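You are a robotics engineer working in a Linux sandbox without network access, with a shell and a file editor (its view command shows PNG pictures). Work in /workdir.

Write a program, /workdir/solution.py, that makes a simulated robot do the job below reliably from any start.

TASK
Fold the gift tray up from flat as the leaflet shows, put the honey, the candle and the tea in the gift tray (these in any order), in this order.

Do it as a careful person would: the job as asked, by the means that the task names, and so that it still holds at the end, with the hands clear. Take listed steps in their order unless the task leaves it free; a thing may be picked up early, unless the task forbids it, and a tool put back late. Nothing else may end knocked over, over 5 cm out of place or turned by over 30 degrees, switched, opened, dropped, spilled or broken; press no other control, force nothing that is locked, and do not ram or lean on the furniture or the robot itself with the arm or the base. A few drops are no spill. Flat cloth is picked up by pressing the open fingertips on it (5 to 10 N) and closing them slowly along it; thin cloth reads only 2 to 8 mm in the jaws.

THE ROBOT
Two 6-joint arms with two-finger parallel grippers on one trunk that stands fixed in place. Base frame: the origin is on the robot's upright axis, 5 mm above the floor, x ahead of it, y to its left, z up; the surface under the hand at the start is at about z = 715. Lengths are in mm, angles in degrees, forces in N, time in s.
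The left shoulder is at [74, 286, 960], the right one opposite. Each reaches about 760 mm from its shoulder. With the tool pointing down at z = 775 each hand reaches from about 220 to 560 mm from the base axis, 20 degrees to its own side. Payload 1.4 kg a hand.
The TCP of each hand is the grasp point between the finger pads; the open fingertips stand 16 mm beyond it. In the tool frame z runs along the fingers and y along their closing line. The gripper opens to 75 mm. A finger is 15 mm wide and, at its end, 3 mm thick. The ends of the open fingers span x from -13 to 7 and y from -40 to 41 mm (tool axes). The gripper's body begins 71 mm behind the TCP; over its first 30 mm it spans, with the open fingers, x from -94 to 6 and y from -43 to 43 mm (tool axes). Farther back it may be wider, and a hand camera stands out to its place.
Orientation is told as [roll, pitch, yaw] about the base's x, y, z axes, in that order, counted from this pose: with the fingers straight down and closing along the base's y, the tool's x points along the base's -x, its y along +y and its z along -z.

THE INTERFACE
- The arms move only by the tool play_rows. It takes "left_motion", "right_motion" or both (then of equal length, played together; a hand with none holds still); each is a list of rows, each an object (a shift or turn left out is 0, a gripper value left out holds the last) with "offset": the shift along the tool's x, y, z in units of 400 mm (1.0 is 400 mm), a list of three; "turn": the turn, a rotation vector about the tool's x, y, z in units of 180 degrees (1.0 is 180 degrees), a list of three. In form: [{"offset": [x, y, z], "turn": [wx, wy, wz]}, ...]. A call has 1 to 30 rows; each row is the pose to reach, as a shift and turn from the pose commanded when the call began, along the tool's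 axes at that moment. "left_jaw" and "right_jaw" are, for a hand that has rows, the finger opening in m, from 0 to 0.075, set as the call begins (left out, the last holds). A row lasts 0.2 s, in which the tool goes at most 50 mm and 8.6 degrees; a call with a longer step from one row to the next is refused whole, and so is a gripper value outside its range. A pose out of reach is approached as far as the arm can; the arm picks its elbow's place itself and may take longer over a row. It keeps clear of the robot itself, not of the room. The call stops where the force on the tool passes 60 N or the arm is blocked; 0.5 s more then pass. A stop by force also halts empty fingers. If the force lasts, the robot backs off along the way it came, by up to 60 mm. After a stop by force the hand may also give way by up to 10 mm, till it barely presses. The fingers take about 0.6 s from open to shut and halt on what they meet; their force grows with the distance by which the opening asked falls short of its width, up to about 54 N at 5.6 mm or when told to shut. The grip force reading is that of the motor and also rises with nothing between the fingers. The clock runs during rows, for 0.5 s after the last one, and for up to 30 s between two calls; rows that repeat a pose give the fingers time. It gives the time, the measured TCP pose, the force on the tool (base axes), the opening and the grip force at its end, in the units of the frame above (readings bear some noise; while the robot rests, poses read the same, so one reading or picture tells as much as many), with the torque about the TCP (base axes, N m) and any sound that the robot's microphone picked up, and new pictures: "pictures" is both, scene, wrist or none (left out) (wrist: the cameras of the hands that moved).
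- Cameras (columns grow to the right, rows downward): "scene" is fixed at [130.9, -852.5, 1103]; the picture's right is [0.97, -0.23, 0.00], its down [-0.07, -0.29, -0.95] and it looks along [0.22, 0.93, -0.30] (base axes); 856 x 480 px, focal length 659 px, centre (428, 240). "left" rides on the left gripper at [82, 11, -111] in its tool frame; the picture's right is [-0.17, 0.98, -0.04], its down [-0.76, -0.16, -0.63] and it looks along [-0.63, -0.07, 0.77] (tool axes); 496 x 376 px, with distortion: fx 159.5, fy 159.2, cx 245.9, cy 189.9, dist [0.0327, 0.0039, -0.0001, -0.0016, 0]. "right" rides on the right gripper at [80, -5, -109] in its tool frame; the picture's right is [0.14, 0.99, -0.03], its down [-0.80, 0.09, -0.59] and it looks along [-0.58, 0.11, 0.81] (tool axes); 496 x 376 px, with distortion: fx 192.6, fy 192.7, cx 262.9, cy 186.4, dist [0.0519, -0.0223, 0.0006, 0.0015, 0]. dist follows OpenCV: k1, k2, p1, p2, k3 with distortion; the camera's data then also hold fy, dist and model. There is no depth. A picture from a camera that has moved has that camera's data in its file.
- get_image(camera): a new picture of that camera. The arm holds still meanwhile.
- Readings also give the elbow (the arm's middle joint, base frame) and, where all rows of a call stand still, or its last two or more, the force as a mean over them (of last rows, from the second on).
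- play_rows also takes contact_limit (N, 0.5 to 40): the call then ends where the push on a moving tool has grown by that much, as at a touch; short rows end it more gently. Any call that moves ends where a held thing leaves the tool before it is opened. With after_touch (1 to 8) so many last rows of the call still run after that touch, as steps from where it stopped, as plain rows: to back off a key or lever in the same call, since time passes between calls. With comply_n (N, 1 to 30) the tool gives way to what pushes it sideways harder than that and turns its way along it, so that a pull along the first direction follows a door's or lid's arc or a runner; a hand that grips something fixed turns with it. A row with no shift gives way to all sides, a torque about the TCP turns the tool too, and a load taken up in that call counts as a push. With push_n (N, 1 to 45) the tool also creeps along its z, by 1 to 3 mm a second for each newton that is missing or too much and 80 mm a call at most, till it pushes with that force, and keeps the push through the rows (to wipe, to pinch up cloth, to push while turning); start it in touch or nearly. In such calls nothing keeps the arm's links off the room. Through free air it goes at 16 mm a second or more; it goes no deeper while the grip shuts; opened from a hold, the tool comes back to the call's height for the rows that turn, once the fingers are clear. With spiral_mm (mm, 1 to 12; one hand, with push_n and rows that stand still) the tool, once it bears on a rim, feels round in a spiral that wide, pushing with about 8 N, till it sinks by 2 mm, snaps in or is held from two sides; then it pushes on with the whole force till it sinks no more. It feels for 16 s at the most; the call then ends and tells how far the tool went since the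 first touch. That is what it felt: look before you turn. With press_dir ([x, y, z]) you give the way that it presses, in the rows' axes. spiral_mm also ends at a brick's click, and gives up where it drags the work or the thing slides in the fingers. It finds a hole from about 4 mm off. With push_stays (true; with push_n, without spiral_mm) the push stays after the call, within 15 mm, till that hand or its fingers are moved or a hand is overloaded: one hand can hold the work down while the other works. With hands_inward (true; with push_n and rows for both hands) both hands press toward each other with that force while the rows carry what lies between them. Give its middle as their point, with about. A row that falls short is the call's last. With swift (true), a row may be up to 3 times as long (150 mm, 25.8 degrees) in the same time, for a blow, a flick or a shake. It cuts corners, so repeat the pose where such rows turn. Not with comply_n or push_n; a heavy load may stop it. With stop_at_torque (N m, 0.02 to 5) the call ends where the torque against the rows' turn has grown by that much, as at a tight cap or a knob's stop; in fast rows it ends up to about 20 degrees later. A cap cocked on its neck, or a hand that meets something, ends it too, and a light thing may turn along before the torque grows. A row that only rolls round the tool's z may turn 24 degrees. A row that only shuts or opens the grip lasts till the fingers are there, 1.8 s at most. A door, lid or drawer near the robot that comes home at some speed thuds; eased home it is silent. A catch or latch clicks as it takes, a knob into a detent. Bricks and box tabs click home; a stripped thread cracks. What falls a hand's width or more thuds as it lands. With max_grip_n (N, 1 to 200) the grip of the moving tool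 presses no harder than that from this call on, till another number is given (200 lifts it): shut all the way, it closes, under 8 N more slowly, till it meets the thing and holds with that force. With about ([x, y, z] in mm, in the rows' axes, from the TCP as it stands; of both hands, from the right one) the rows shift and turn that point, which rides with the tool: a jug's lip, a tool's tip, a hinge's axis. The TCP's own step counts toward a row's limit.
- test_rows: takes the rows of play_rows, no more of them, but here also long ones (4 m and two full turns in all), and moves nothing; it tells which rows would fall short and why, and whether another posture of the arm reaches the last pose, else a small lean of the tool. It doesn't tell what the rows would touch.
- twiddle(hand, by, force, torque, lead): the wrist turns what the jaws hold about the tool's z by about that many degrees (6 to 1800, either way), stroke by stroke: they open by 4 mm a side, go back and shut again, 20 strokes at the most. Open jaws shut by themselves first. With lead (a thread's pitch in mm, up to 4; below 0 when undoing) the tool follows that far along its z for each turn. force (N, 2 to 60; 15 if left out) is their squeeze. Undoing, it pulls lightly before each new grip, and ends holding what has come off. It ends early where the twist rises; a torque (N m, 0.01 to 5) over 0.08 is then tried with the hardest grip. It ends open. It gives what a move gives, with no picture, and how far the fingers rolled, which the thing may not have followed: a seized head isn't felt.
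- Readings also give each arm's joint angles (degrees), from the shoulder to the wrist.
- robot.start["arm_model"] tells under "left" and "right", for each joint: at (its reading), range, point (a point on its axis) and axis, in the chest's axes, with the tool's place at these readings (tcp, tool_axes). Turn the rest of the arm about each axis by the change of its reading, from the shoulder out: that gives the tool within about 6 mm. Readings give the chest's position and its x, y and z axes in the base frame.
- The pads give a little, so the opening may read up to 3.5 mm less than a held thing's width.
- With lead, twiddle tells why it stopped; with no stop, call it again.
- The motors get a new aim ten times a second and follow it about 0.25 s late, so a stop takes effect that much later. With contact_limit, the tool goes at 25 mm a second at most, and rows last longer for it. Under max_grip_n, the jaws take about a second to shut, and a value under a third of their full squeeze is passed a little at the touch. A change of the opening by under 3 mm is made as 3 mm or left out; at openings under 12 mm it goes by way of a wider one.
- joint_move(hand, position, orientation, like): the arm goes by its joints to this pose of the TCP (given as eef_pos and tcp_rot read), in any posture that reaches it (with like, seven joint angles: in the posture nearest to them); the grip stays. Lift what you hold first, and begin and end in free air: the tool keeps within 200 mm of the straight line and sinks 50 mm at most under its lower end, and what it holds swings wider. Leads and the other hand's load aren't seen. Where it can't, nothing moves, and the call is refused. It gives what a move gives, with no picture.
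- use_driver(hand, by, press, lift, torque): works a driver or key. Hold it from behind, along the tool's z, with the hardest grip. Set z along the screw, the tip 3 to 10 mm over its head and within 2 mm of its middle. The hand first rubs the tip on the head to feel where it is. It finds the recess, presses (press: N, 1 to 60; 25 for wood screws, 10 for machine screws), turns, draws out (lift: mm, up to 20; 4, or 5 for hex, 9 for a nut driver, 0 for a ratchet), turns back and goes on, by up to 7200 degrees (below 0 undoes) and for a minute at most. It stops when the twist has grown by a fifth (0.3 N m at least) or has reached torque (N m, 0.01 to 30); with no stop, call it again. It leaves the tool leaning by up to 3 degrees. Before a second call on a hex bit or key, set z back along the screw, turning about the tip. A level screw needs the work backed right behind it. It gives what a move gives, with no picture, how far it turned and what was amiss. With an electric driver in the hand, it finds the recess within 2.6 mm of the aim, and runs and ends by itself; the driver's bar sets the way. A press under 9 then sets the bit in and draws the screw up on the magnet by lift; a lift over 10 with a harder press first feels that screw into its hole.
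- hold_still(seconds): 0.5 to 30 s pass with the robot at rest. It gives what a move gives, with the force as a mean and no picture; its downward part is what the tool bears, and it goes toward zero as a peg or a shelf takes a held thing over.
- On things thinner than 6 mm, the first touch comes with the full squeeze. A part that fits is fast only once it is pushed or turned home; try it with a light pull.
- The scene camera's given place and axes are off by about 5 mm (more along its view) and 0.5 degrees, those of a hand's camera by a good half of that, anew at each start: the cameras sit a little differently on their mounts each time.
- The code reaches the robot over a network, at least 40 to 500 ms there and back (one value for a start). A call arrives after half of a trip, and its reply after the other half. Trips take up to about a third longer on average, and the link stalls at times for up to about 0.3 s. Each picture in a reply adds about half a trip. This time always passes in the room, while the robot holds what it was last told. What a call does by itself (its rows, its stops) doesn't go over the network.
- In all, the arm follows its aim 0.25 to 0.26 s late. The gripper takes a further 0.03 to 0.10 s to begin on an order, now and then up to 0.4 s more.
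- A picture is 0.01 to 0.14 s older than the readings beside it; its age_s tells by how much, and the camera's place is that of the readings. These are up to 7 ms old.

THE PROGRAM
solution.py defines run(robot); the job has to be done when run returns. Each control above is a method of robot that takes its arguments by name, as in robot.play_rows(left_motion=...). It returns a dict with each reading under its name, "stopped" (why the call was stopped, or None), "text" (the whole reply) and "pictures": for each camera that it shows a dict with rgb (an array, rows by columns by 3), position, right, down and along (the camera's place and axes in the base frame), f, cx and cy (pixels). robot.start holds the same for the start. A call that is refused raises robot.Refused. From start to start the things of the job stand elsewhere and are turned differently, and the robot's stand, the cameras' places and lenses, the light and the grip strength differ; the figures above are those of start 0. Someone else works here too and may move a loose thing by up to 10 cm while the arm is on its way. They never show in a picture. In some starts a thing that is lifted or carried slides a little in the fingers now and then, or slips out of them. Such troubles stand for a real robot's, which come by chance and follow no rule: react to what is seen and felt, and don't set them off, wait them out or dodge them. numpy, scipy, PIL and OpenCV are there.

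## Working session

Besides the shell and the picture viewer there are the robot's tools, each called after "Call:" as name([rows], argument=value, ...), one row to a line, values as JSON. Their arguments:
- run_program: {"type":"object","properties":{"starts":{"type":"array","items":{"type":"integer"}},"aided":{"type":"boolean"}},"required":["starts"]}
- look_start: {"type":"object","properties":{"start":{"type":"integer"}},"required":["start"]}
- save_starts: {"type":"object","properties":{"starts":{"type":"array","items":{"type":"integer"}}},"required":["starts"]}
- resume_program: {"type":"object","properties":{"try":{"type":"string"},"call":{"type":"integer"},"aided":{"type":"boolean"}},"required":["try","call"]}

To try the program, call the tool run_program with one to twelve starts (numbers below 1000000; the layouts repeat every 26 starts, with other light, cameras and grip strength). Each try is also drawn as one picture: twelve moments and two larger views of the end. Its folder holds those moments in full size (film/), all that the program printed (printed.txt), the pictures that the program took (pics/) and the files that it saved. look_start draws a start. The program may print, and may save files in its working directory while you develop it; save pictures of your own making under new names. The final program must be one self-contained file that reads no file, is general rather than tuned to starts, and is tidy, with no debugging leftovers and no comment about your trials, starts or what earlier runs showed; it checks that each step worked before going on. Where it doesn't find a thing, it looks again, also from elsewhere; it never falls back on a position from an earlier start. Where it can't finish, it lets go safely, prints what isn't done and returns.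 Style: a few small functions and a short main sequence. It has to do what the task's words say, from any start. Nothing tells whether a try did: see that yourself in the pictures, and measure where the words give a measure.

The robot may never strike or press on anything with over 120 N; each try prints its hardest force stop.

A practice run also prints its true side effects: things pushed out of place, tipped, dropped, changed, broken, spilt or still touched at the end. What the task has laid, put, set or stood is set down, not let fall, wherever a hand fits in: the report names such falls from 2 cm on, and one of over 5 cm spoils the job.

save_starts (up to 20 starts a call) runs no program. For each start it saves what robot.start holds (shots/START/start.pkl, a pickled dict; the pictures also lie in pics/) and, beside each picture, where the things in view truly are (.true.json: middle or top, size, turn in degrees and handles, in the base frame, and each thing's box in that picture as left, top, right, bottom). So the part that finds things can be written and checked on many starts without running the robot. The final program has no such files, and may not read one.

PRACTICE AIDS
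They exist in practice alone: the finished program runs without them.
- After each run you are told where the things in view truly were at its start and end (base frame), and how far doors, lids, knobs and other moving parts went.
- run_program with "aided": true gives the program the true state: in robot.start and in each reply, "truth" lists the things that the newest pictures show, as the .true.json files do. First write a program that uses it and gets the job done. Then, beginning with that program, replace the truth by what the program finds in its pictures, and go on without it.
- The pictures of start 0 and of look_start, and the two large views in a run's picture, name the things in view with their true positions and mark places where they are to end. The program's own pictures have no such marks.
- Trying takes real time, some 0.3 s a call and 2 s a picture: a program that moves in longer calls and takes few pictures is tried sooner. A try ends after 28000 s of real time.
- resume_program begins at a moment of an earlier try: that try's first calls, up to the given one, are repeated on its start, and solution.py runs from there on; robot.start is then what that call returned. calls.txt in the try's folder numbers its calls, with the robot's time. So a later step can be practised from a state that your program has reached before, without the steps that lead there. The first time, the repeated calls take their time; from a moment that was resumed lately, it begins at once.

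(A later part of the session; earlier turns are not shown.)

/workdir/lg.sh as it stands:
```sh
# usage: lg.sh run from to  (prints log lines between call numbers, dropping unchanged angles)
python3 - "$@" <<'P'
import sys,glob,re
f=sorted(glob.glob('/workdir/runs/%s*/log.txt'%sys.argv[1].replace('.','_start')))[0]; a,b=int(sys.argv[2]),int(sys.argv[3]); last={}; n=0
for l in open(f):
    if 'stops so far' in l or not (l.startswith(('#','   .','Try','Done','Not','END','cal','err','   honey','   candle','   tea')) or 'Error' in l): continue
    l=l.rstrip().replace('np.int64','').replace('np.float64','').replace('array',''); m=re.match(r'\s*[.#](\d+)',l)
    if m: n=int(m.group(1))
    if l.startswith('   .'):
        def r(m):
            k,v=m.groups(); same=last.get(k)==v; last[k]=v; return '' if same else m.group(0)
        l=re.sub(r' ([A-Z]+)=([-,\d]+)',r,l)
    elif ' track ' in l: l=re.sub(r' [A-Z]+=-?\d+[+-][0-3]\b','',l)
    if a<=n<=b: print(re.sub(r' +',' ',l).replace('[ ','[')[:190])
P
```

Call:
resume_program(try="077_start17", call=338, aided=true)

```text
start 17: the program ran to its end; ended at 835 s after 139 calls; force stops 0; side effects: gift is still touched; picture: runs/090_start17/film.png
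truly, at the start (base frame, mm): gift tray middle [377.0, 188.0, 724.0], turned -54.0 degrees; honey middle [223.0, 453.0, 752.0], turned 21.0 degrees; gift tray inside top [380.0, 190.0, 726.0], turned -54.0 degrees; candle middle [595.0, -94.0, 757.0], turned -149.0 degrees; tea middle [495.0, -114.0, 762.0], turned 68.0 degrees; gift tray left outer wall middle [300.0, 292.0, 724.0], turned to 0.0 degrees (shut 90.0, open 0.0); gift tray left wall top middle [282.0, 317.0, 724.0], turned to 0.0 degrees (shut 90.0, open 0.0); gift tray left inner wall middle [265.0, 340.0, 724.0], turned to 0.0 degrees (shut 90.0, open 0.0); gift tray left back ear middle [374.0, 346.0, 724.0], turned to 0.0 degrees (shut 90.0, open 0.0); gift tray left front ear middle [226.0, 238.0, 724.0], turned to 0.0 degrees (shut 90.0, open 0.0); gift tray back wall middle [452.0, 243.0, 724.0], turned to 0.0 degrees (shut 90.0, open 0.0); gift tray front wall middle [302.0, 133.0, 724.0], turned to 0.0 degrees (shut 90.0, open 0.0); leaflet middle [609.0, 229.0, 843.0], turned -63.0 degrees; gift tray right outer wall middle [454.0, 83.0, 724.0], turned to 0.0 degrees (shut 90.0, open 0.0); gift tray right back ear middle [527.0, 137.0, 724.0], turned to 0.0 degrees (shut 90.0, open 0.0); gift tray right front ear middle [379.0, 29.0, 724.0], turned to 0.0 degrees (shut 90.0, open 0.0)
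truly, at the end (base frame, mm): gift tray middle [357.0, 144.0, 724.0], turned -85.0 degrees; honey middle [223.0, 453.0, 752.0], turned 21.0 degrees; gift tray inside top [361.0, 145.0, 726.0], turned -85.0 degrees; candle middle [595.0, -94.0, 757.0], turned -149.0 degrees; tea middle [495.0, -114.0, 762.0], turned 68.0 degrees; gift tray right front ear middle [330.0, 38.0, 749.0], turned to 82.9 degrees (shut 90.0, open 0.0); gift tray front wall middle [291.0, 138.0, 751.0], turned to 90.8 degrees (shut 90.0, open 0.0); gift tray right outer wall middle [369.0, 15.0, 724.0], turned to 0.0 degrees (shut 90.0, open 0.0); gift tray right back ear middle [405.0, 45.0, 751.0], turned to 83.5 degrees (shut 90.0, open 0.0); gift tray right wall top middle [371.0, -15.0, 724.0], turned to -0.0 degrees (shut 90.0, open 0.0); gift tray back wall middle [424.0, 151.0, 751.0], turned to 86.5 degrees (shut 90.0, open 0.0); gift tray left inner wall middle [340.0, 327.0, 741.0], turned to 34.1 degrees (shut 90.0, open 0.0); gift tray right inner wall middle [374.0, -44.0, 724.0], turned to -0.0 degrees (shut 90.0, open 0.0); gift tray left wall top middle [342.0, 303.0, 725.0], turned to 4.8 degrees (shut 90.0, open 0.0); gift tray left front ear middle [311.0, 243.0, 749.0], turned to 84.3 degrees (shut 90.0, open 0.0); gift tray left outer wall middle [345.0, 274.0, 724.0], turned to 0.1 degrees (shut 90.0, open 0.0)
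truly, parts that move: gift tray left outer wall turns from 90 (shut) to 0 (open) degrees: 0 at the start, 0 to 15.7 on the way, 0.1 at the end; gift tray left wall top turns from 90 (shut) to 0 (open) degrees: 0 at the start, -0.5 to 17.9 on the way, 4.8 at the end; gift tray left inner wall turns from 90 (shut) to 0 (open) degrees: 0 at the start, -0.3 to 62.5 on the way, 34.1 at the end; gift tray left back ear turns from 90 (shut) to 0 (open) degrees: 0 at the start, -27.9 to 151.1 on the way, 82.9 at the end; gift tray left front ear turns from 90 (shut) to 0 (open) degrees: 0 at the start, -59.5 to 153 on the way, 84.3 at the end; gift tray back wall turns from 90 (shut) to 0 (open) degrees: 0 at the start, 0 to 146.4 on the way, 86.5 at the end; gift tray front wall turns from 90 (shut) to 0 (open) degrees: 0 at the start, 0 to 155.6 on the way, 90.8 at the end; gift tray right outer wall turns from 90 (shut) to 0 (open) degrees: 0 at the start, 0 to 0.3 on the way, 0 at the end
END calls 477 time 835.3 cpu 3
```

```bash
cd /workdir && grep -E "TRIAL|Error|Setback" runs/090*/log.txt; sh lg.sh 077.16 0 200 | grep -v '^ \.' | head -20
```

```text
#367 TRIAL 8 8 1 -2/2(0,1,1) 5/9(1,3,3) 10/14(1,6,6) 15/19(3,6,6) 18/22(5,7,6) 22/26(5,9,8) 26/30(6,10,9) 30/34(7,11,10) 34/38(8,13,12) 37/41(8,15,14)
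#383 TRIAL 8 0 1 -2/3(1,1,1) 5/10(1,4,4) 9/14(2,6,5) 13/18(2,7,7) 17/22(3,9,9) 23/28(4,11,10) 26/32(5,12,12) 30/36(5,14,14)
#400 TRIAL 8 -8 1 -2/1(0,0,0) 4/8(2,3,3) 9/13(2,5,5) 14/19(2,8,7) 18/22(2,10,9) 23/26(3,12,11) 29/1(1,0,0)
#413 TRIAL 14 8 0.3 -2/3(1,0,1) 5/10(0,5,6) 10/16(0,8,8) 14/20(0,10,10) 20/26(0,14,14)
#428 TRIAL 14 0 0.3 0/5(0,2,2) 7/12(0,6,6) 11/16(0,8,8) 17/22(0,12,12) 22/27(0,14,15)
#443 TRIAL 14 -8 0.3 -3/0(0,0,0) 5/9(0,4,4) 10/14(0,7,7) 15/19(0,10,10) 21/25(0,13,13) 28/33(0,15,21)
#475 TRIAL 8 8 1 1/10(0,3,8) 6/16(0,6,11) 10/20(0,8,13) 14/23(1,9,14) 18/28(2,11,16) 23/32(3,12,18) 27/37(4,14,19) 31/40(4,16,21) 34/44(4,17,24) 38/48(4,18,31) 41/50(1,18,45) 43/53(0,18,56) 48/57(3,18,58) 49/59(4,18,60) 52/61(6,18,61) 53/62(8,18,62) 55/64(10,18,62) 57/66(12,17,62) 58/67(13,17,62) 60/68(14,17,62) 60/69(14,17,62) 62/70(16,17,62)
cal 1 rms 0.06
cal 2 rms 0.14
cal 3 rms 0.29
cal 4 rms 0.41
cal 5 rms 0.49
cal 6 rms 0.54
cal 7 rms 0.66
cal 7 rms 0.66
cal 8 rms 0.62
cal 9 rms 0.61
cal 10 rms 0.59
cal 11 rms 0.58
cal 12 rms 0.58
cal 13 rms 0.57
cal 14 rms 0.59
cal 14 rms 0.59
error [-1.3 -1.1 0.1 2.8 -0.1 -1.6 0.1 -0.2 -1.1 0.6 -0.4 0.1 -1. 2.7 -2.9 0.1 -0.4 -0.2]
error [0.2 -0.2 -0. -0.5 -1.7 3.8 -0.1 0.2 1.1 -0.2 -0.6 0. 0.5 -1.9 -9.3 -0.1 -0.3 -0.2]
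#58 survey (337,-103,5) d[-3. 8.7 4.4] 1.2 tilt0 1
 tea (417,-445,-172) d[-52. 688.4 -0.6] size[2.9 2.8 0.8] r0.0 yaw50 tilt0
```

```bash
cd /workdir && ls && wc -l src/*.py && cat mk.sh && cat src/9_main.py && cat src/5_look.py
```

```text
b4.py
b5.py
c1.py
c2.py
c3.py
c4.py
c5.py
c6.py
c7.py
c8.py
c9.out
c9.py
c9.sh
cal.pkl
d1.py
d2.py
d3.py
d4.py
d5.py
d6.py
d7.py
dev
e1.py
e10.py
e11.py
e2.py
e3.py
e4.py
e5.py
e6.py
e7.py
e8.py
e9.py
ed.py
env.py
env2.py
exp.py
f1.py
le.sh
lg.sh
log.txt
ls.sh
lw.sh
lws.sh
m1.png
m2.png
map1.txt
map2.txt
mk.sh
montage.py
old
pics
runs
shots
solution.py
src
start0
starts.pkl
tr.py
   85 src/1_geometry.py
  238 src/2_arm.py
  137 src/3_model.py
  237 src/4_vision.py
  148 src/5_bench.py
  134 src/5_look.py
  303 src/6_strokes.py
  148 src/7_fold.py
  134 src/8_pack.py
   20 src/9_main.py
   76 src/debug.py
   34 src/state.py
 1694 total
# usage: mk.sh [HELP(0/1)] [RESUME] [experiment file] ; mk.sh final
cd /workdir
cat src/[1-9]_*.py > solution.py
[ "$1" = final ] && exit
printf '\n\nHELP = %s; RESUME = "%s"\n' "${1:-0}" "$2" >> solution.py
cat src/state.py src/debug.py $3 >> solution.py
python3 -c "import solution"
# ---------------------------------------------------------------- the job

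def withdraw(bench):
    """Take both hands clear of the work."""
    for arm in sorted(bench.arms, key=lambda arm: arm.push.any()) * 2:
        with suppress(Setback, bench.robot.Refused):
            bench.recover()
            bench.park(arm)


def run(robot):
    bench = Bench(robot)
    try:
        repeat(bench, partial(survey, bench), lambda: bench.brink is not None, 3, "find the tray and the three items")
        fold_tray(bench)
        pack(bench)
        print("Done: the tray is folded and the honey, the candle and the tea stand in it.")
    except GivenUp as step:
        print("Not done: could not %s; the steps after it are left undone." % step)
    withdraw(bench)
# ---------------------------------------------------------------- looking

# Where the left hand looks at the blank from, to learn its errors: x, y, height, heading and lean; the right one mirrors it.
STATIONS = [(0, 150, 190, 0, 0, 0), (-20, 230, 150, 50, 0, 10), (40, 110, 115, 0, -15, 25), (-30, 140, 115, -45, 0, -15),
            (-20, 110, 115, -90, 25, 0), (30, 50, 115, -90, -30, 10), (20, 60, 110, -10, 0, 0)]
ERROR_SPREAD = np.r_[[3] * 6, 3, 3, 3, 1, 1, 1, 2.5, 2.5, 6, 0.4, 0.4, 0.4]
ROUGH = (40, 40, 25, 5, 5, 15)
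JAR, CARTON = Solid(np.eye(4), (0, 0, 33), 23), Solid(np.eye(4), (27.5, 20, 37.5))


def sight_blank(bench, view, reach, swivel):
    """The flat blank as this view alone places it, or None."""
    evidence = bench.tray_evidence(view)
    tray = fit_tray(evidence, seek_tray(evidence, bench.tray, reach, swivel), ROUGH, {}, (8, 4, 2))
    tray = best_tray(evidence, [Tray(tray.T, facing=facing) for facing in (1, -1)], 2)
    tray = fit_tray(evidence, tray, ROUGH, {}, (1,))
    fits = tray_misfit(evidence, tray) < 0.06 and view.shows(tray.rim()).mean() > 0.2
    return tray if fits else None


def calibrate(bench, sights):
    """Solve for both arms' errors and the blank's pose from (arm, joints, view, blank as seen)."""
    def errors(x, arm):
        return x[:18] if arm is bench.arms[0] else x[18:36]

    def placed(x):
        return pose(x[36:39], (0, 0, x[39]))

    def miss(x):
        misses = [view.pixels(apply(inv(arm.eye(q, errors(x, arm))) @ placed(x), P)) - uv for arm, q, view, P, uv in marks]
        return np.r_[x[:36] * 2 / np.tile(ERROR_SPREAD, 2), np.vstack(misses).ravel()]

    marks, rim = [], Tray(np.eye(4)).rim()[::9]
    for arm, q, view, seen in sights:
        P = rim[view.shows(apply(view.T @ seen, rim)) > 0.5]
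        marks.append((arm, q, view, P, view.pixels(apply(seen, P))))
    guess = np.r_[bench.arms[0].error, bench.arms[1].error, bench.tray.T[:3, 3], bearing(bench.tray.T[:3, 0])]
    result = least_squares(miss, guess, max_nfev=12)
    for arm in bench.arms:
        arm.error = errors(result.x, arm)
    bench.tray = bench.tray.moved(placed(result.x))
    for _, _, view, seen in sights:
        view.T = bench.tray.T @ inv(seen)
    return np.sqrt(np.mean(result.fun ** 2))


def find_blank(bench):
    """Find the blank and the leaflet roughly, from the first pictures or else from higher up."""
    for camera, spot in [("left", None), ("scene", None), ("right", None), ("left", 100), ("right", -100)]:
        if spot:
            arm = bench.arms[camera == "right"]
            bench.park(bench.other(arm))
            bench.hover(arm, (340, spot, 720), 220)
        view = bench.view(camera)
        tray = sight_blank(bench, view, 210, 60)
        if tray:
            bench.tray = tray.moved(level(tray.T))
            view.T = bench.tray.T @ inv(tray.T) @ view.T
            view.sort_colours(bench.tops())
            bench.things["leaflet"] = find_leaflet([view, bench.view("scene")], bench.tray)
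            return
    raise Setback("the flat tray is not in sight")


def survey(bench):
    """Look at the blank from all stations: this gives the arms' errors and where everything stands."""
    bench.things.clear()
    find_blank(bench)
    sights, facings = [], []
    for arm in bench.arms:
        bench.park(bench.other(arm))
        for x, y, height, heading, *lean in STATIONS:
            bench.hover(arm, bench.tray.T[:3, 3] + (x, y * arm.side, 0), height, heading * arm.side, np.multiply(lean, (1, arm.side)))
            view = bench.view(arm.name)
            tray = sight_blank(bench, view, 30, 0)
            if tray:
                sights.append((arm, arm.q, view, inv(view.T) @ tray.T))
                facings.append(tray.facing)
                calibrate(bench, sights)
        if sum(sight[0] is arm for sight in sights) < 4 or calibrate(bench, sights) > 3:
            raise Setback("the views of the flat tray do not agree")
    bench.tray.facing = 1 if sum(facings) > 0 else -1
    views = [sight[2] for sight in sights] + [bench.view("scene")]
    bench.things["leaflet"] = find_leaflet(views, bench.tray)
    for name, model in (("tea", CARTON), ("candle", JAR), ("honey", JAR)):
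        bench.things[name] = search(bench, model, views, True)
    stout_first = sorted((bench.things["honey"], bench.things["candle"]), key=lambda item: item.half[2] / item.radius)
    bench.things["honey"], bench.things["candle"] = stout_first
    ahead = level(bench.things["leaflet"].T)[:3, 0]
    on_table = np.vstack([bench.tray.rim()] + [thing.corners() for thing in bench.things.values()])
    bench.brink = np.r_[ahead, -(on_table @ ahead).min()]


def search(bench, model, views, new):
    """Find an item in these views, looking from more places as long as it is missing."""
    for x, y, heading in ((330, 330, 20), (330, -330, -20), (480, -280, 0), (480, 280, 0), (400, 0, 0), (400, 0, -50)):
        item = find_item(views, model, list(bench.things.values()), bench.tray, new)
        if item:
            return item
        arm = bench.arms[y < 0]
        bench.park(bench.other(arm))
        bench.hover(arm, np.array([x, y, bench.tray.T[2, 3]]), 200, heading)
        views.append(bench.view(arm.name))
    raise Setback("an item is not in sight")


def track(bench, arm, worked=None, load=None):
    """Refit the tray to what the hand's camera sees now; worked names a panel that has been moved."""
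    evidence = bench.tray_evidence(bench.view(arm.name, load=load))
    for reach in (0, 30, 120):
        tray = seek_tray(evidence, bench.tray, reach, reach // 4)
        for _ in range(2 if worked else 0):
            tray = fit_tray(evidence, seek_creases(evidence, tray, worked), (15, 15, 1, 0.3, 0.3, 6), {}, (4,))
        creases = {name: 8 if worked and name in family(worked) else 3
                   for name, angle in tray.angles.items() if angle % 90 or name == worked and name in WALLS}
        tray = fit_tray(evidence, tray, (15, 15, 1.5, 0.5, 0.5, 6), creases, (4, 2, 1))
        if tray_misfit(evidence, tray) < 0.08 + 0.08 * bool(bench.astray and not load):
            bench.tray = tray.moved(level(tray.T)).bent({n: max(0, tray.angles[n]) for n in PANELS if "ear" not in n})
            return
    raise Setback("the tray does not look as expected")


def inspect(bench, arm, worked=None):
    """Look at the tray from above, over the panel that has been worked on, and from higher up if need be."""
    tray = bench.tray
    spot = apply(inv(tray.T), tray.hinge(worked)[:3, 3]) * (0.5, 0.8, 0) if worked else (0, 30 * arm.side, 0)
    for height, turn in ((130, 0), (180, 30), (180, -30)):
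        bench.hover(arm, apply(tray.T, spot), height, bearing(tray.T[:3, 0]) + turn)
        with suppress(Setback):
            return track(bench, arm, worked)
        bench.park(bench.other(arm))
    raise Setback("the tray does not look as expected")
```

```bash
cd /workdir && cat src/4_vision.py
```

```text
# ---------------------------------------------------------------- seeing

CELL = 5
GRID = np.dstack(np.mgrid[50:900:CELL, -700:700:CELL])


def camera_pose(picture):
    T = pose(picture["position"])
    T[:3, :3] = Rotation.from_matrix(np.transpose([picture[k] for k in ("right", "down", "along")])).as_matrix()
    return T


def blur(image, sigma):
    return cv2.GaussianBlur(np.float32(image), (0, 0), sigma)


def ramp(value, low, high):
    return np.clip((value - low) / (high - low), 0, 1)


class View:
    """An undistorted picture from the pose T. covers hide parts of it; the patches tops are mostly table and card."""

    def __init__(self, picture, T, covers, tops):
        self.T = T
        self.K = np.array([[picture["f"], 0, picture["cx"] - 0.5],
                           [0, picture.get("fy", picture["f"]), picture["cy"] - 0.5], [0, 0, 1]])
        rgb = np.float32(picture["rgb"])
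        rgb = cv2.undistort(np.dstack([rgb, np.ones_like(rgb[..., 0])]), self.K, np.float64(picture.get("dist", [0] * 5)))
        self.rgb, self.size = rgb[..., :3], np.array(rgb.shape[1::-1])
        self.hidden = np.maximum(rgb[..., 3] < 0.99, self.draw([(P, 1) for P in covers]))
        self.sort_colours(tops)

    def sort_colours(self, tops):
        """Balance the colours so that the table is grey, then rate each pixel from 0 to 1 for each colour."""
        def redness(rgb):
            r, g, b = cv2.split(rgb)
            return (r - g - 0.7 * np.maximum(g - b, 0)) / (r + 80)

        top = self.draw([(P, 1) for P in tops]) > self.hidden
        top |= top.sum() < 2000
        red = redness(self.rgb)
        table = top & (red < max(0.6 * np.percentile(red[top], 90), np.percentile(red[top], 10), 0.17))
        self.balanced = self.rgb * np.float32(65 / (1 + np.median(self.rgb[table], axis=0)))
        r, g, b = cv2.split(self.balanced)
        red = redness(self.balanced)
        self.red = ramp(red / np.median(np.r_[red[top & (red > 0.1)], [0.25] * 200]), 0.2, 0.8)
        self.yellow = ramp((np.minimum(r, (r + g) / 2) - b) / (g + 80), 0.12, 0.26) * (1 - self.red)
        self.green = ramp((g - np.maximum(r, b)) / (g + 80), 0.03, 0.08) * (1 - self.yellow)
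        self.bright = ramp(g, 90, 125) * (1 - self.red)

    def pixels(self, P):
        return (P / np.maximum(P[..., 2:], 1)) @ self.K[:2].T

    def draw(self, shapes, scale=1):
        """Paint (convex body, value) pairs as the camera would see them, at 1 / scale of its size."""
        size, M = self.size // scale, inv(self.T)
        canvas = np.zeros(3 * size[::-1], np.uint8)
        for points, value in shapes:
            P = apply(M, points)
            if P[:, 2].min() < 5:
                a, b = P[P[:, 2] >= 5][:, None], P[P[:, 2] < 5]
                P = np.vstack([a[:, 0], *(a + (b - a) * (a[..., 2:] - 5) / (a[..., 2:] - b[:, 2:]))])
            if len(P):
                corners = np.int32((self.pixels(P) + 0.5) * 24 / scale - 3.5)
                cv2.fillConvexPoly(canvas, cv2.convexHull(corners), int(255 * value), shift=3)
        return cv2.resize(canvas, size.tolist(), interpolation=cv2.INTER_AREA) / np.float32(255)

    def shows(self, points):
        """How far each point is in sight, from 0 to 1."""
        uv = np.float32(np.clip(self.pixels(apply(inv(self.T), points)), -9, 9999))
        return cv2.remap(np.float32(1 - self.hidden), uv[None], None, cv2.INTER_LINEAR)[0]

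    def overhead(self, image, z):
        """The image laid out on the level z of the grid, and where that is in sight."""
        P = apply(inv(self.T), np.dstack([GRID, np.full(GRID.shape[:2], z)]))
        seen = np.float32(np.dstack([image * (1 - self.hidden), 1 - self.hidden]))
        return cv2.remap(seen, np.float32(np.clip(self.pixels(P), -9, 9999)), None, cv2.INTER_LINEAR)


class Evidence:
    """What a view says about where a thing shows: not where it is hidden, nor where look-alikes are."""

    def __init__(self, view, seen, hidden, alike, maybe=0):
        self.view = view
        low = seen * (1 - view.hidden) * (1 - view.draw([(P, 1) for P in alike]))
        high = np.minimum(1, seen + maybe + view.hidden + view.draw([(P, 1) for P in hidden]))
        self.bounds = {s: [blur(cv2.resize(np.float32(b), (view.size // s).tolist(), interpolation=cv2.INTER_AREA), 1)
                           for b in (low, high)] for s in (1, 2, 4, 8)}

    def miss(self, shapes, scale):
        drawn = blur(self.view.draw(shapes, scale), 1)
        return (drawn - np.clip(drawn, *self.bounds[scale])).ravel()


def refine(miss, spread, scales):
    """The changes (mm or degrees, expected within spread) that make miss(changes, scale) least, coarse to fine."""
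    x, prior = np.zeros(len(spread)), 6 / np.square(spread)
    for scale in scales:
        for _ in range(6):
            J = np.array([miss(x + d, scale) - miss(x - d, scale) for d in np.eye(len(x)) * scale / 2]) / scale
            step = np.linalg.solve(J @ J.T + np.diag(prior), J @ miss(x, scale) + prior * x)
            x -= step
            if np.abs(step).max() < 0.25 * scale:
                break
    return x


def tray_miss(evidence, tray, scale):
    return evidence.miss(tray.shapes(evidence.view.T[:3, 3]), scale)


def best_tray(evidence, trays, scale):
    return min(trays, key=lambda tray: norm(tray_miss(evidence, tray, scale)))


def fit_tray(evidence, tray, spread, creases, scales):
    """Fit the tray's pose and the creases, each given with its spread."""
    def changed(x):
        return tray.moved(tray.T @ twist(x)).bent({n: tray.angles[n] + d for n, d in zip(creases, x[6:])})

    return changed(refine(lambda x, s: tray_miss(evidence, changed(x), s), [*spread, *creases.values()], scales))


def seek_creases(evidence, tray, name):
    """The likeliest angles of a panel that has been worked on and of those that hang on it."""
    if "outer" in name:
        grid = product(range(0, 101, 10), range(0, 91, 15), (0, 30, 60, 90, 110))
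    elif "ear" in name:
        grid = product(range(-50, 125, 4))
    else:  # a hard crease bends a wall's ears back
        grid = [(a, b, b) for a in range(0, 105, 4) for b in range(0, -49 if a > 75 else -1, -8)]
    return best_tray(evidence, (tray.bent(dict(zip(family(name), angles))) for angles in grid), 2)


def seek_tray(evidence, tray, reach, swivel):
    """The tray's likeliest place within this shift and turn."""
    shifts, turns = np.arange(-reach, reach + 1, 30), np.arange(-swivel, swivel + 1, 15)
    return best_tray(evidence, (tray.moved(tray.T @ pose((x, y, 0), (0, 0, a)))
                                for x, y, a in product(shifts, shifts, turns)), 8)


def misfit(view, shapes, miss):
    """The share of a thing's image and its near surround that disagrees with the picture."""
    drawn = view.draw(shapes, 2)
    in_sight = 1 - cv2.resize(np.float32(view.hidden), drawn.shape[::-1])
    return np.square(miss)[blur(drawn, 3).ravel() > 0.02].sum() / (1 + (drawn * in_sight).sum())


def tray_misfit(evidence, tray):
    return misfit(evidence.view, tray.shapes(evidence.view.T[:3, 3]), tray_miss(evidence, tray, 2))


def level(T):
    return pose(T[:3, 3], (0, 0, bearing(T[:3, 0])))


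def mean_map(views, colour, heights):
    """How much of the colour the views show, on average, over each cell of the grid."""
    total = sum(view.overhead(colour(view), z) for view in views for z in heights) / len(heights)
    return total[..., 0] / (total[..., 1] + 0.5)


def find_leaflet(views, tray):
    """The leaflet as a slab that leans back from its foot, the bright edge behind the tray."""
    card = [(Solid(tray.T, (120, 215, 0), 35).corners(), 1)]
    paper = mean_map(views, lambda view: view.bright + view.red * (1 - view.draw(card)), [tray.T[2, 3]])
    found = []
    for angle in range(-60, 61, 2):
        F = pose(tray.T[:3, 3], (0, 0, angle))
        P = apply(F, np.stack(np.mgrid[90:330:CELL, -550:550:CELL, 0:1], -1)[:, :, 0])
        turned = cv2.remap(np.float32(paper), np.float32(P[..., 1::-1] - GRID[0, 0, ::-1]) / CELL, None, cv2.INTER_LINEAR)
        strip, side = cv2.blur(turned, (420 // CELL, 3)), cv2.blur(turned, (5, 9))
        ends = np.roll(side, 39, 1) + np.roll(side, -39, 1) - np.roll(side, 46, 1) - np.roll(side, -46, 1)
        score = (np.roll(strip, -2, 0) - np.roll(strip, 2, 0) + 0.2 * np.roll(ends, -5, 0))[4:-6, 50:-50]
        found.append((score.max(), angle, *P[4:-6, 50:-50].reshape(-1, 3)[score.argmax()]))
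    _, angle, *foot = max(found)
    return Solid(pose(foot, (0, 0, angle)) @ pose(turn=(0, 36.7, 0)) @ pose((1, 0, 146)), (10, 218, 152))


def item_evidence(view, others, tray):
    """Items stand out from the table and the card; where other things show, the picture tells nothing."""
    bodies = [thing.corners() for thing in others]
    walls = [panel.corners() for panel in tray.solids()]
    heart = apply(tray.T, Solid(np.eye(4), (30, 30, 3)).corners())
    return Evidence(view, np.max([view.yellow, view.green, view.bright], 0), bodies + walls, bodies + walls + [heart])


def item_miss(evidence, item, scale):
    """All of the colour has to lie on the item and all of its top has to show it; its sides may be labelled or dark."""
    P = item.corners()
    whole, top = (evidence.miss([(points, 1)], scale) for points in (P, P[P[:, 2] > P[:, 2].max() - 5]))
    return np.minimum(whole, 0.3 * whole) + 0.7 * np.maximum(top, 0)


def fit_item(evidences, item, loose):
    """Fit an item's place and turn, and if loose the size of a standing one; gives the item and its misfit."""
    def changed(x):
        grown = np.r_[x, 0, 0, 0][3:6] / 2
        T = footing @ pose((x[0], x[1], grown[2]), (0, 0, 3 * x[2])) @ inv(footing) @ item.T
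        return Solid(T, item.half + UP * grown, item.radius + grown[0]) if item.radius else Solid(T, item.half + grown)

    def miss(x, scale):
        return np.concatenate([item_miss(e, changed(x), scale) for e in evidences]) / len(evidences) ** 0.5

    footing = item.footing()
    item = changed(refine(miss, (30, 30, 10, 2, 0.7, 3)[:6 if loose else 3], (4, 2, 1)))
    return item, np.median([misfit(e.view, [(item.corners(), 1)], item_miss(e, item, 2)) for e in evidences])


def find_item(views, model, others, tray, new):
    """An item like model that is none of the others, or None. Round items are yellow and the box is green.

    A new one stands upright and is of unknown size; one that has gone astray may lie on its side.
    """
    def colour(view):
        return (view.yellow if model.radius else view.green) * (1 - view.draw([(t.corners(), 1) for t in others]))

    def error(guess, scale=2):
        return sum(norm(item_miss(e, guess, scale)) ** 2 for e in evidences)

    z = tray.T[2, 3]
    votes = mean_map(views, colour, z + np.array([20, 40, 55]))
    score = blur(votes, 2) - 2 * blur(votes, 14)
    for _ in range(4):
        cell = np.unravel_index(score.argmax(), score.shape)
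        guesses = list(zip(*(model.postures(pose((*GRID[cell], z), (0, 0, a))) for a in range(0, 180, 20))))
        evidences = [item_evidence(view, others, tray) for view in views if view.shows(guesses[0][0].corners()).mean() > 0.6]
        if score[cell] > 0.08 and evidences:
            fits = [fit_item(evidences, min(turns, key=error), new) for turns in guesses[:1 if new else 3]]
            item, share = min(fits, key=lambda fit: error(fit[0], 1))
            if share < 0.15 and np.abs(item.half - model.half).max() * new < 10 and abs(item.radius - model.radius) < 6:
                return item
        score[norm(GRID - GRID[cell], axis=2) < 50] = 0
    return None
```

```bash
cd /workdir && cat src/5_bench.py src/debug.py src/state.py env2.py
```

```text
# ---------------------------------------------------------------- the workplace

CUBE = np.array(list(product((1, -1), repeat=3)))
TIGHT = 0.25  # a clearance under this is worth some trouble to avoid


def rest_pose(arm):
    return hand((290, 345 * arm.side, 930), 0)


def towards_foot(arm, T, lean):
    """A lean of the wrist towards the arm's own foot, which lengthens the reach."""
    way = (arm.foot - T)[:2, 3]
    return lean * way / norm(way)


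class Bench:
    """The robot and what it knows of the things on the table."""

    def __init__(self, robot):
        self.robot, self.arms = robot, []
        self.arms += [Arm(robot, name, self.arms) for name in ENDS]
        self.tray, self.things = Tray(pose((380, 0, 720))), {}
        self.tabs = {end + " outer": 0 for end in ENDS}  # how many have clicked into their slots
        self.astray = {}  # items that are no longer where they were last seen
        self.unseen = None  # the arm and panel of a stroke whose outcome has not been looked at
        self.failed = []  # (arm, stroke) that have not worked
        self.brink = None  # an upright plane behind which there surely is table

    def other(self, arm):
        return self.arms[arm is self.arms[0]]

    def clearance(self, arm, keys, tray, skip, rival):
        """How safely the arm passes these keys: 0 is barely, 1 is with ease. skip names what it may touch."""
        aims = [(arm.strained(key), key.width) for key in keys if key.push.any()]
        score = min([arm.margin(key.T) for key in keys] + [arm.margin(T) + 5 for T, _ in aims]) / 8
        if score < 0:
            return score - 5
        passed = [arm.balls(key.T, key.width, key.load) for key in keys]
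        met = passed[-1:] if keys[-1].push.any() else passed  # a holding hand is in place before the other one comes
        A, B = np.vstack(met + [arm.balls(*aim) for aim in aims]), np.vstack(passed)
        scores = [1, score, (TRUNK.gap(A) - 10) / 20, ((B[:, 2] - B[:, 3])[B[:, 3] > 4].min() - tray.T[2, 3]) / 8,
                  ((cdist(A[:, :3], rival[:, :3]) - A[:, 3:] - rival[:, 3]).min() - 10) / 20]
        scores += [(thing.gap(B) - 2) / 15 for name, thing in self.things.items() if name not in skip]
        self.why = scores + [min([9] + [(panel.gap(B) + 3) / 8 for panel in tray.solids(skip)])]
        return min(self.why)

    def choose(self, options, tray, skip=(), rival=None):
        """The best of (cost, arm, stroke) as (clearance, arm, stroke); a stroke gives the keys for a tray.

        The other arm is taken to be at rest unless rival gives its balls.
        """
        best, choice = -np.inf, None
        resting = {self.other(arm): arm.balls(rest_pose(arm), 0) for arm in self.arms}
        for cost, arm, stroke in sorted(options, key=lambda option: option[0]):
            if 1 - cost <= best:
                break
            clearance = self.clearance(arm, stroke(tray), tray, skip, resting[arm] if rival is None else rival)
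            failures = sum(a is arm and s.func is stroke.func and str(s.args) == str(stroke.args) for a, s in self.failed)
            merit = clearance - cost - 0.3 * (clearance < TIGHT) - (clearance < 0) - 0.3 * min(failures, 3)
            if merit > best:
                best, choice = merit, (clearance, arm, stroke)
        return choice

    def travel(self, arm, key, skip=()):
        """Go to the key by the joints, by a higher way if the straight one is tight."""
        def track(*stops):
            path = []
            for a, b in zip(stops, stops[1:]):
                n = 1 + int(np.abs((b - a) / (3.5, 3.5, 4, 4, 4, 6)).max())
                path += list(np.linspace(a, b, n + 1)[1:])
            return path[:-1] + [end + share * (([start] + path)[-2] - end) for share in (0.4, 0.1, 0, 0)]

        def higher(q, angle):
            return np.clip(q + (0, -angle, 0, angle, 0, 0), arm.limits[:, 0] + 5, arm.limits[:, 1] - 5)

        def ease(path):
            return self.clearance(arm, [Key(arm.tip(q), key.width, load=key.load) for q in path], self.tray, skip, rival)

        start, end, other = arm.goal, arm.joints(key.T), self.other(arm)
        rival, home = other.balls(other.target(), other.width), arm.joints(rest_pose(arm))
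        routes = [track(start, end)] + [track(start, higher(start, a), *via, higher(end, a), end)
                                        for via in ([], [home]) for a in (8, 16, 26)]
        enough = min(0.8, ease([start, end]) - 0.1)
        route = next((r for r in routes if ease(r) >= enough), None) or max(routes, key=ease)
        arm.trim = np.zeros(6)
        arm.play([(q, np.zeros(6)) for q in route], key)

    def release(self, arm):
        """Take the hand off the tray if it is holding it down."""
        if arm.push.any():
            self.send_home(self.other(arm))
            arm.follow([Key(arm.target()), Key(raised(arm.target(), 90), speed=100)])

    def send_home(self, arm):
        if steps(arm.target(), rest_pose(arm), 20, 10) > 1:
            self.travel(arm, Key(rest_pose(arm), arm.width * (arm.width > 1)))

    def park(self, arm):
        self.release(arm)
        self.send_home(arm)

    def recover(self):
        """After a stop: let go, rise clear and take up a known pose again, the working hand before the holding one."""
        for arm in sorted(self.arms, key=lambda arm: arm not in (self.unseen or ())) * 2:
            if arm.adrift or self.unseen and not arm.push.any() and arm.here()[2, 3] < self.tray.T[2, 3] + 70:
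                arm.let_go(self.tray.T[2, 3] + 110)

    def view(self, camera, picture=None, near=None, load=None):
        """What a camera sees now (or saw in picture), with the hands and their load masked."""
        picture = picture or self.robot.get_image(camera=camera)["pictures"][camera]
        T, covers = camera_pose(picture), []
        for arm in self.arms:
            B = arm.balls(arm.here(), arm.width, load if arm.name == camera else None)
            P = B[:, None, :3] + (1.1 * B[:, None, 3:] + 1.5) * (CUBE @ arm.here()[:3, :3].T)
            parts = np.split(P, (13, 26, 38, 41, 43, 45, 51))
            if arm.name == camera:
                T = arm.eye(arm.q, arm.error)
                del parts[4]
            covers += [np.vstack(part) for part in parts if len(part)]
        return View(picture, T, covers, self.tops(near))

    def tops(self, near=None):
        """Where the table is to be expected: round the tray, or round the item near."""
        if near:
            return [Solid(pose((*near.T[:2, 3], self.tray.T[2, 3])), (0, 0, 0), 130).corners()]
        return [Solid(self.tray.T, (140, 290, 0)).corners()]

    def tray_evidence(self, view):
        bodies = [thing.corners() for thing in self.things.values()]
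        return Evidence(view, view.red, bodies, bodies, ramp(blur(view.yellow + view.green, 3), 0.5, 0.7))

    def hover(self, arm, point, height, heading=0, lean=(0, 0)):
        """Bring the arm's camera over a point, as nearly as it can at this height, heading and lean."""
        def stroke(turn, tilt, extra, _):
            T = hand(point, heading + turn, lean + towards_foot(arm, pose(point), tilt))
            return [Key(raised(pose((*towards_foot(arm, T, 2.5 * tilt), 0)) @ T, height + extra))]

        other = self.other(arm)
        options = [(abs(turn) / 150 + tilt / 80 + extra / 250, arm, partial(stroke, turn, tilt, extra))
                   for turn, tilt, extra in product((0, 25, -25, 50, -50), (0, 10, 20, 30, 45), (0, 40, 90))]
        self.release(arm)
        clearance, _, best = self.choose(options, self.tray, (), other.balls(other.target(), other.width))
        if clearance < 0:
            raise Setback("there is no room for the %s hand to look" % arm.name)
        self.travel(arm, best(self.tray)[0])



LOG = open('log.txt', 'w'); OUT = print
def print(*a, **k): OUT(*a, **k, file=LOG, flush=True)
class Spy:
    def __init__(s, robot):
        s.robot = robot; s.start = robot.start; s.Refused = robot.Refused; s.n = 0; s.truth = {}; s.note(robot.start)
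    def note(s, r):
        s.truth.update({t['name'].replace('gift tray ', ''): t for t in r.get('truth') or []}); s.last = r; s.time = r.get('time', getattr(s, 'time', 0))
        for line in r.get('text', '').split('\n'):
            if not line.startswith(('time', 'left_', 'right_', 'chest', 'taken', 'left joints', 'right joints', 'stops so far')): print('#%d TEXT' % s.n, line)
    def __getattr__(s, name):
        def call(**kw):
            s.n += 1; r = getattr(s.robot, name)(**kw); s.note(r); return r
        return call
def wrap(name, after=None, before=None, owner=None):
    f = getattr(owner, name) if owner else globals()[name]
    def g(*a, **k):
        x = before(*a, **k) if before else None; r = None
        try:
            r = f(*a, **k); return r
        finally:
            if after: after(r, x, *a, **k)
    setattr(owner, name, g) if owner else globals().__setitem__(name, g)
RECORD = []
def on_view(r, x, b, camera, picture=None, near=None, load=None):
    p = b.robot.last['pictures'][camera]; cv2.imwrite('v%04d.png' % b.robot.n, np.ascontiguousarray(p['rgb'][..., ::-1]))
    RECORD.append(dict(n=b.robot.n, camera=camera, picture={k: v for k, v in p.items() if k != 'rgb'}, state=freeze(b), truth=dict(b.robot.truth), load=load and vars(load), by=[f.name for f in traceback.extract_stack()[-6:] if f.name not in ('g', 'on_view')]))
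def on_track(r, x, b, arm, worked=None, load=None):
    T = b.robot.truth; RECORD[-1]['worked'] = worked
    if not T: return print('#%d track' % b.robot.n, P(b.tray.T), ' '.join('%s=%d' % (short(n), a) for n, a in b.tray.angles.items() if a))
    print('#%d track' % b.robot.n, tray_report(b.tray, T)); t = true_tray(T); t.T = GAUGE @ t.T
    if HELP and (distance(t.T, b.tray.T) > 10 or max(abs(t.angles[n] - b.tray.angles[n]) for n in PANELS if 'top' not in n and 'inner' not in n) > 12): print('#%d BAD' % b.robot.n); b.tray = t
def on_survey(r, x, b):
    T = b.robot.truth
    for a in b.arms: print('error', a.error)
    if T:
        print('#%d survey' % b.robot.n, tray_report(b.tray, T), b.tray.facing * true_tray(T).facing)
        GAUGE[:3, 3] = (b.tray.T - true_tray(T).T)[:3, 3]
        for n in GRIPS:
            if n in b.things: print('  ', item_report(b.things[n], T, n))
def on_refit(r, x, b, view, name):
    RECORD[-1]['item'] = name; print('#%d refit' % b.robot.n, name in b.things, item_report({**b.things, **b.astray}[name], b.robot.truth, name))
def on_round(r, x, b):
    for n in x: print('#%d found' % b.robot.n, n in b.things and item_report(b.things[n], b.robot.truth, n), n in b.things and b.things[n].T[2, 2])
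def on_perform(b, plan, worked=None):
    print('#%d t%d PLAN' % (b.robot.n, b.robot.time), ' + '.join('%.1f %s %s %s' % (c, a.name[0], s.func.__name__, [x for x in s.args if np.size(x) < 4]) for c, a, s in plan))
DATA = []
def on_play(r, x, arm, track, key=None):
    DATA.append(dict(n=arm.robot.n, side=arm.side, q=arm.q, cmd=inverse(arm.side, arm.sent), goal=arm.goal, motor=arm.motor, push=arm.push, sense=arm.sense, F=arm.reply.get(arm.name + '_mean force', arm.reply[arm.name + '_force']), M=arm.reply[arm.name + '_torque'], J=arm.reply[arm.name + '_joint angles'], w=arm.width, tray=BENCH[0].tray.T))
    W = inv(BENCH[0].tray.T); p, g = (W @ arm.here())[:3, 3], (W @ arm.target())[:3, 3]; T = arm.robot.truth
    print('   .%d' % arm.robot.n, arm.name[0], p.round().astype(int), 'err', (p - g).round().astype(int), 'F', (W[:3, :3] @ arm.reply[arm.name + '_force']).round().astype(int), 'w', arm.width, 'g', arm.reply[arm.name + '_gripper_force'],
          P(true_tray(T).T) + (' z%d tilt%d ' % (dz, T['gift tray']['tilt']) if abs(dz := (GAUGE @ true_tray(T).T - BENCH[0].tray.T)[2, 3]) > 4 or T['gift tray']['tilt'] > 1 else ' ') + ' '.join('%s=%d' % (short(n), a) for n, a in true_tray(T).angles.items() if abs(a) > 1) + ''.join(' %s=%s' % (n[0].upper(), ','.join('%d' % round(v) for v in [*apply(W @ GAUGE, T[n]['centre']) - (0, 0, T[n]['size'][2] / 2), T[n]['tilt']])) for n in GRIPS if n in T and min(BENCH[0].tabs.values()) > 1) if 'gift tray' in T else '')
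STEPS = []
def on_step(b, *a):
    STEPS.append((a[-1], round(b.tray.angles.get(a[-1], 0) / 8)))
    if HELP and a[-1] != 'pack' and STEPS.count(STEPS[-1]) > 3 + 2 * ('outer' in a[-1]): raise RuntimeError('stuck')
    pickle.dump((freeze(b), b.robot.n, b.robot.truth), open('s%d.pkl' % b.robot.n, 'wb')); print('#%d t%d STEP' % (b.robot.n, b.robot.time), a[-1])
wrap('view', on_view, owner=Bench); wrap('track', on_track); wrap('survey', on_survey); wrap('refit', on_refit); wrap('perform', before=on_perform); wrap('play', on_play, owner=Arm)
wrap('work', before=on_step); wrap('pack_next', before=lambda b: on_step(b, 'pack')); wrap('round_up', on_round, lambda b: list(b.astray))
wrap('calibrate', lambda r, x, b, s: print('cal %d rms %.2f' % (len(s), r)))
BENCH = []; wrap('__init__', lambda r, x, b, robot: BENCH.append(b), owner=Bench)
main = run
def run(robot):
    spy = Spy(robot); t0 = time.process_time()
    try:
        if RESUME:
            d, spy.n, truth = pickle.load(open('/workdir/runs/%s.pkl' % RESUME, 'rb')); spy.truth = {**truth, **spy.truth}
            def init(b, robot):
                vars(b).update(vars(thaw(robot, d))); BENCH.append(b)
                for a in b.arms: a.note(robot.start)
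            Bench.__init__ = init
        experiment(Bench(spy)) if 'experiment' in globals() else main(spy)
    except Exception:
        print(traceback.format_exc())
    pickle.dump(RECORD, open('record.pkl', 'wb')); pickle.dump(DATA, open('data.pkl', 'wb')); print('END calls', spy.n, 'time', spy.time, 'cpu %d' % (time.process_time() - t0))
    OUT(''.join([l[:150].rstrip() + '\n' for l in open('log.txt') if l.startswith(('Trying', 'Done', 'Not done', 'END')) or 'BAD' in l or 'Error' in l][-8:]))

import pickle, traceback, time, copy
np.set_printoptions(precision=1, suppress=True, linewidth=220)
GAUGE = np.eye(4)
def freeze(b):
    b.gauge = GAUGE
    return copy.deepcopy(dict(arms=[{k: v for k, v in vars(a).items() if k not in ('robot', 'reply', 'pair')} for a in b.arms], tray=vars(b.tray), things={n: vars(t) for n, t in b.things.items()}, astray={n: vars(t) for n, t in b.astray.items()},
                rest={k: v for k, v in vars(b).items() if k not in ('robot', 'arms', 'tray', 'things', 'astray', 'unseen', 'failed')}))
def build(c, d):
    o = c.__new__(c); vars(o).update(copy.deepcopy(d)); return o
def thaw(robot, d):
    b = build(Bench, d['rest']); b.robot = robot; b.unseen = None; b.failed = []; b.arms = [build(Arm, a) for a in d['arms']]; b.tray = build(Tray, d['tray']); b.things = {n: build(Solid, t) for n, t in d['things'].items()}
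    b.astray = {n: build(Solid, t) for n, t in d.get('astray', {}).items()}; vars(b).setdefault('tabs', {'left outer': 2 * (b.tray.angles['left outer'] > 80), 'right outer': 2 * (b.tray.angles['right outer'] > 80)})
    b.tray = b.tray.bent({n: 90 for n in PANELS if b.tabs.get(n.split()[0] + ' outer', 0) > 1})
    for a in b.arms: a.robot = robot; a.pair = b.arms
    GAUGE[:] = getattr(b, 'gauge', np.eye(4))
    return b
def true_tray(T):
    t = T['gift tray']; flip = t['yaw'] > 0
    sw = {'left': 'right', 'right': 'left', 'front': 'back', 'back': 'front'} if flip else {}
    sw.update(outer='outer wall', top='wall top', inner='inner wall')
    return Tray(pose(np.array(t['centre']) - [0, 0, 1.5], (0, 0, (t['yaw'] + 180) % 180 - 90)), {n: T.get(' '.join(sw.get(w, w) for w in n.split()), {'now': 0})['now'] for n in PANELS}, 1 - 2 * flip)
def true_item(T, n):
    t = T[n]; h = np.array(t['size']) / 2; F = pose(t['centre'], (0, 0, t['yaw']))
    return Solid(F, h) if n == 'tea' else Solid(F, (0, 0, h[2]), h[0])
def short(n): return ''.join(w[0] for w in n.split()).upper()
def P(T): return '(%d,%d,%d)' % (T[0, 3], T[1, 3], round(bearing(T[:3, 0])))
def tray_report(tray, T):
    t = true_tray(T); D = inv(GAUGE @ t.T) @ tray.T
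    return '%s d%s %.1f tilt%d ' % (P(t.T), D[:3, 3], bearing(D[:3, 0]), T['gift tray']['tilt']) + ' '.join('%s=%d%+d' % (short(n), a, round(tray.angles[n] - a)) for n, a in t.angles.items() if abs(a) > 1 or abs(tray.angles[n]) > 1)
def item_report(s, T, n):
    if n not in T: return '%s %s %s r%d' % (n, P(s.T), s.half * 2, s.radius)
    t = true_item(T, n)
    return '%s %s d%s size%s r%.1f yaw%d tilt%d' % (n, P(t.T), (s.T - GAUGE @ t.T)[:3, 3], 2 * (s.half - t.half), s.radius - t.radius, (bearing(s.T[:3, 0]) - bearing(t.T[:3, 0]) + 90) % 180 - 90 if n == 'tea' else 0, T[n]['tilt'])
import glob, json, pickle, sys, time, os
for f in sorted(glob.glob('/workdir/src/[1-8]_*.py')): exec(compile(open(f).read(), f, 'exec'))
np.set_printoptions(precision=1, suppress=True, linewidth=220)
from montage import montage
def rot(a,d): return np.eye(3)['xyz'.index(a)]*d
exec(open('tr.py').read())
def shot(i): return pickle.load(open(f'shots/{i}/start.pkl','rb'))
class Fake:
    def __init__(s, start): s.start = start
def overlay(view, picture, shapes):
    im = cv2.undistort(np.ascontiguousarray(picture['rgb'][..., ::-1]), view.K, np.float64(picture.get('dist', [0]*5)))
    for S, c in shapes:
        m = S if isinstance(S, np.ndarray) else view.draw(S)
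        cv2.drawContours(im, cv2.findContours(np.uint8(m > .5), cv2.RETR_LIST, 1)[0], -1, c, 1)
    return im
def colours(v): return np.uint8(np.clip(np.dstack([v.bright, v.green + v.yellow + .3*v.bright, v.red + v.yellow + .3*v.bright]), 0, 1) * 255 * (1 - .6 * v.hidden[..., None]) + 30 * v.hidden[..., None])
exec(open('/workdir/src/state.py').read())
class Replay:
    def __init__(s, picture): s.picture = picture; s.Refused = Setback
    def get_image(s, camera): return {'pictures': {camera: s.picture}}
def rundir(run): return sorted(glob.glob('/workdir/runs/%s*' % run.replace('.','_start')))[0]
def records(run):
    d = rundir(run); R = pickle.load(open(d + '/record.pkl', 'rb'))
    for r in R: r['dir'] = d
    return {r['n']: r for r in R}
def revive(r):
    p = dict(r['picture'], rgb=cv2.imread(r['dir'] + '/v%04d.png' % r['n'])[..., ::-1].copy())
    b = thaw(Replay(p), r['state']); return b, b.arms[r['camera'] == 'right'], p
def drawn(b, v, p, extra=()):
    return overlay(v, p, [(v.hidden, (255, 0, 0)), (b.tray.shapes(v.T[:3, 3]), (0, 255, 0))] + [([(t.corners(), 1)], (0, 255, 255)) for t in b.things.values()] + list(extra))
```

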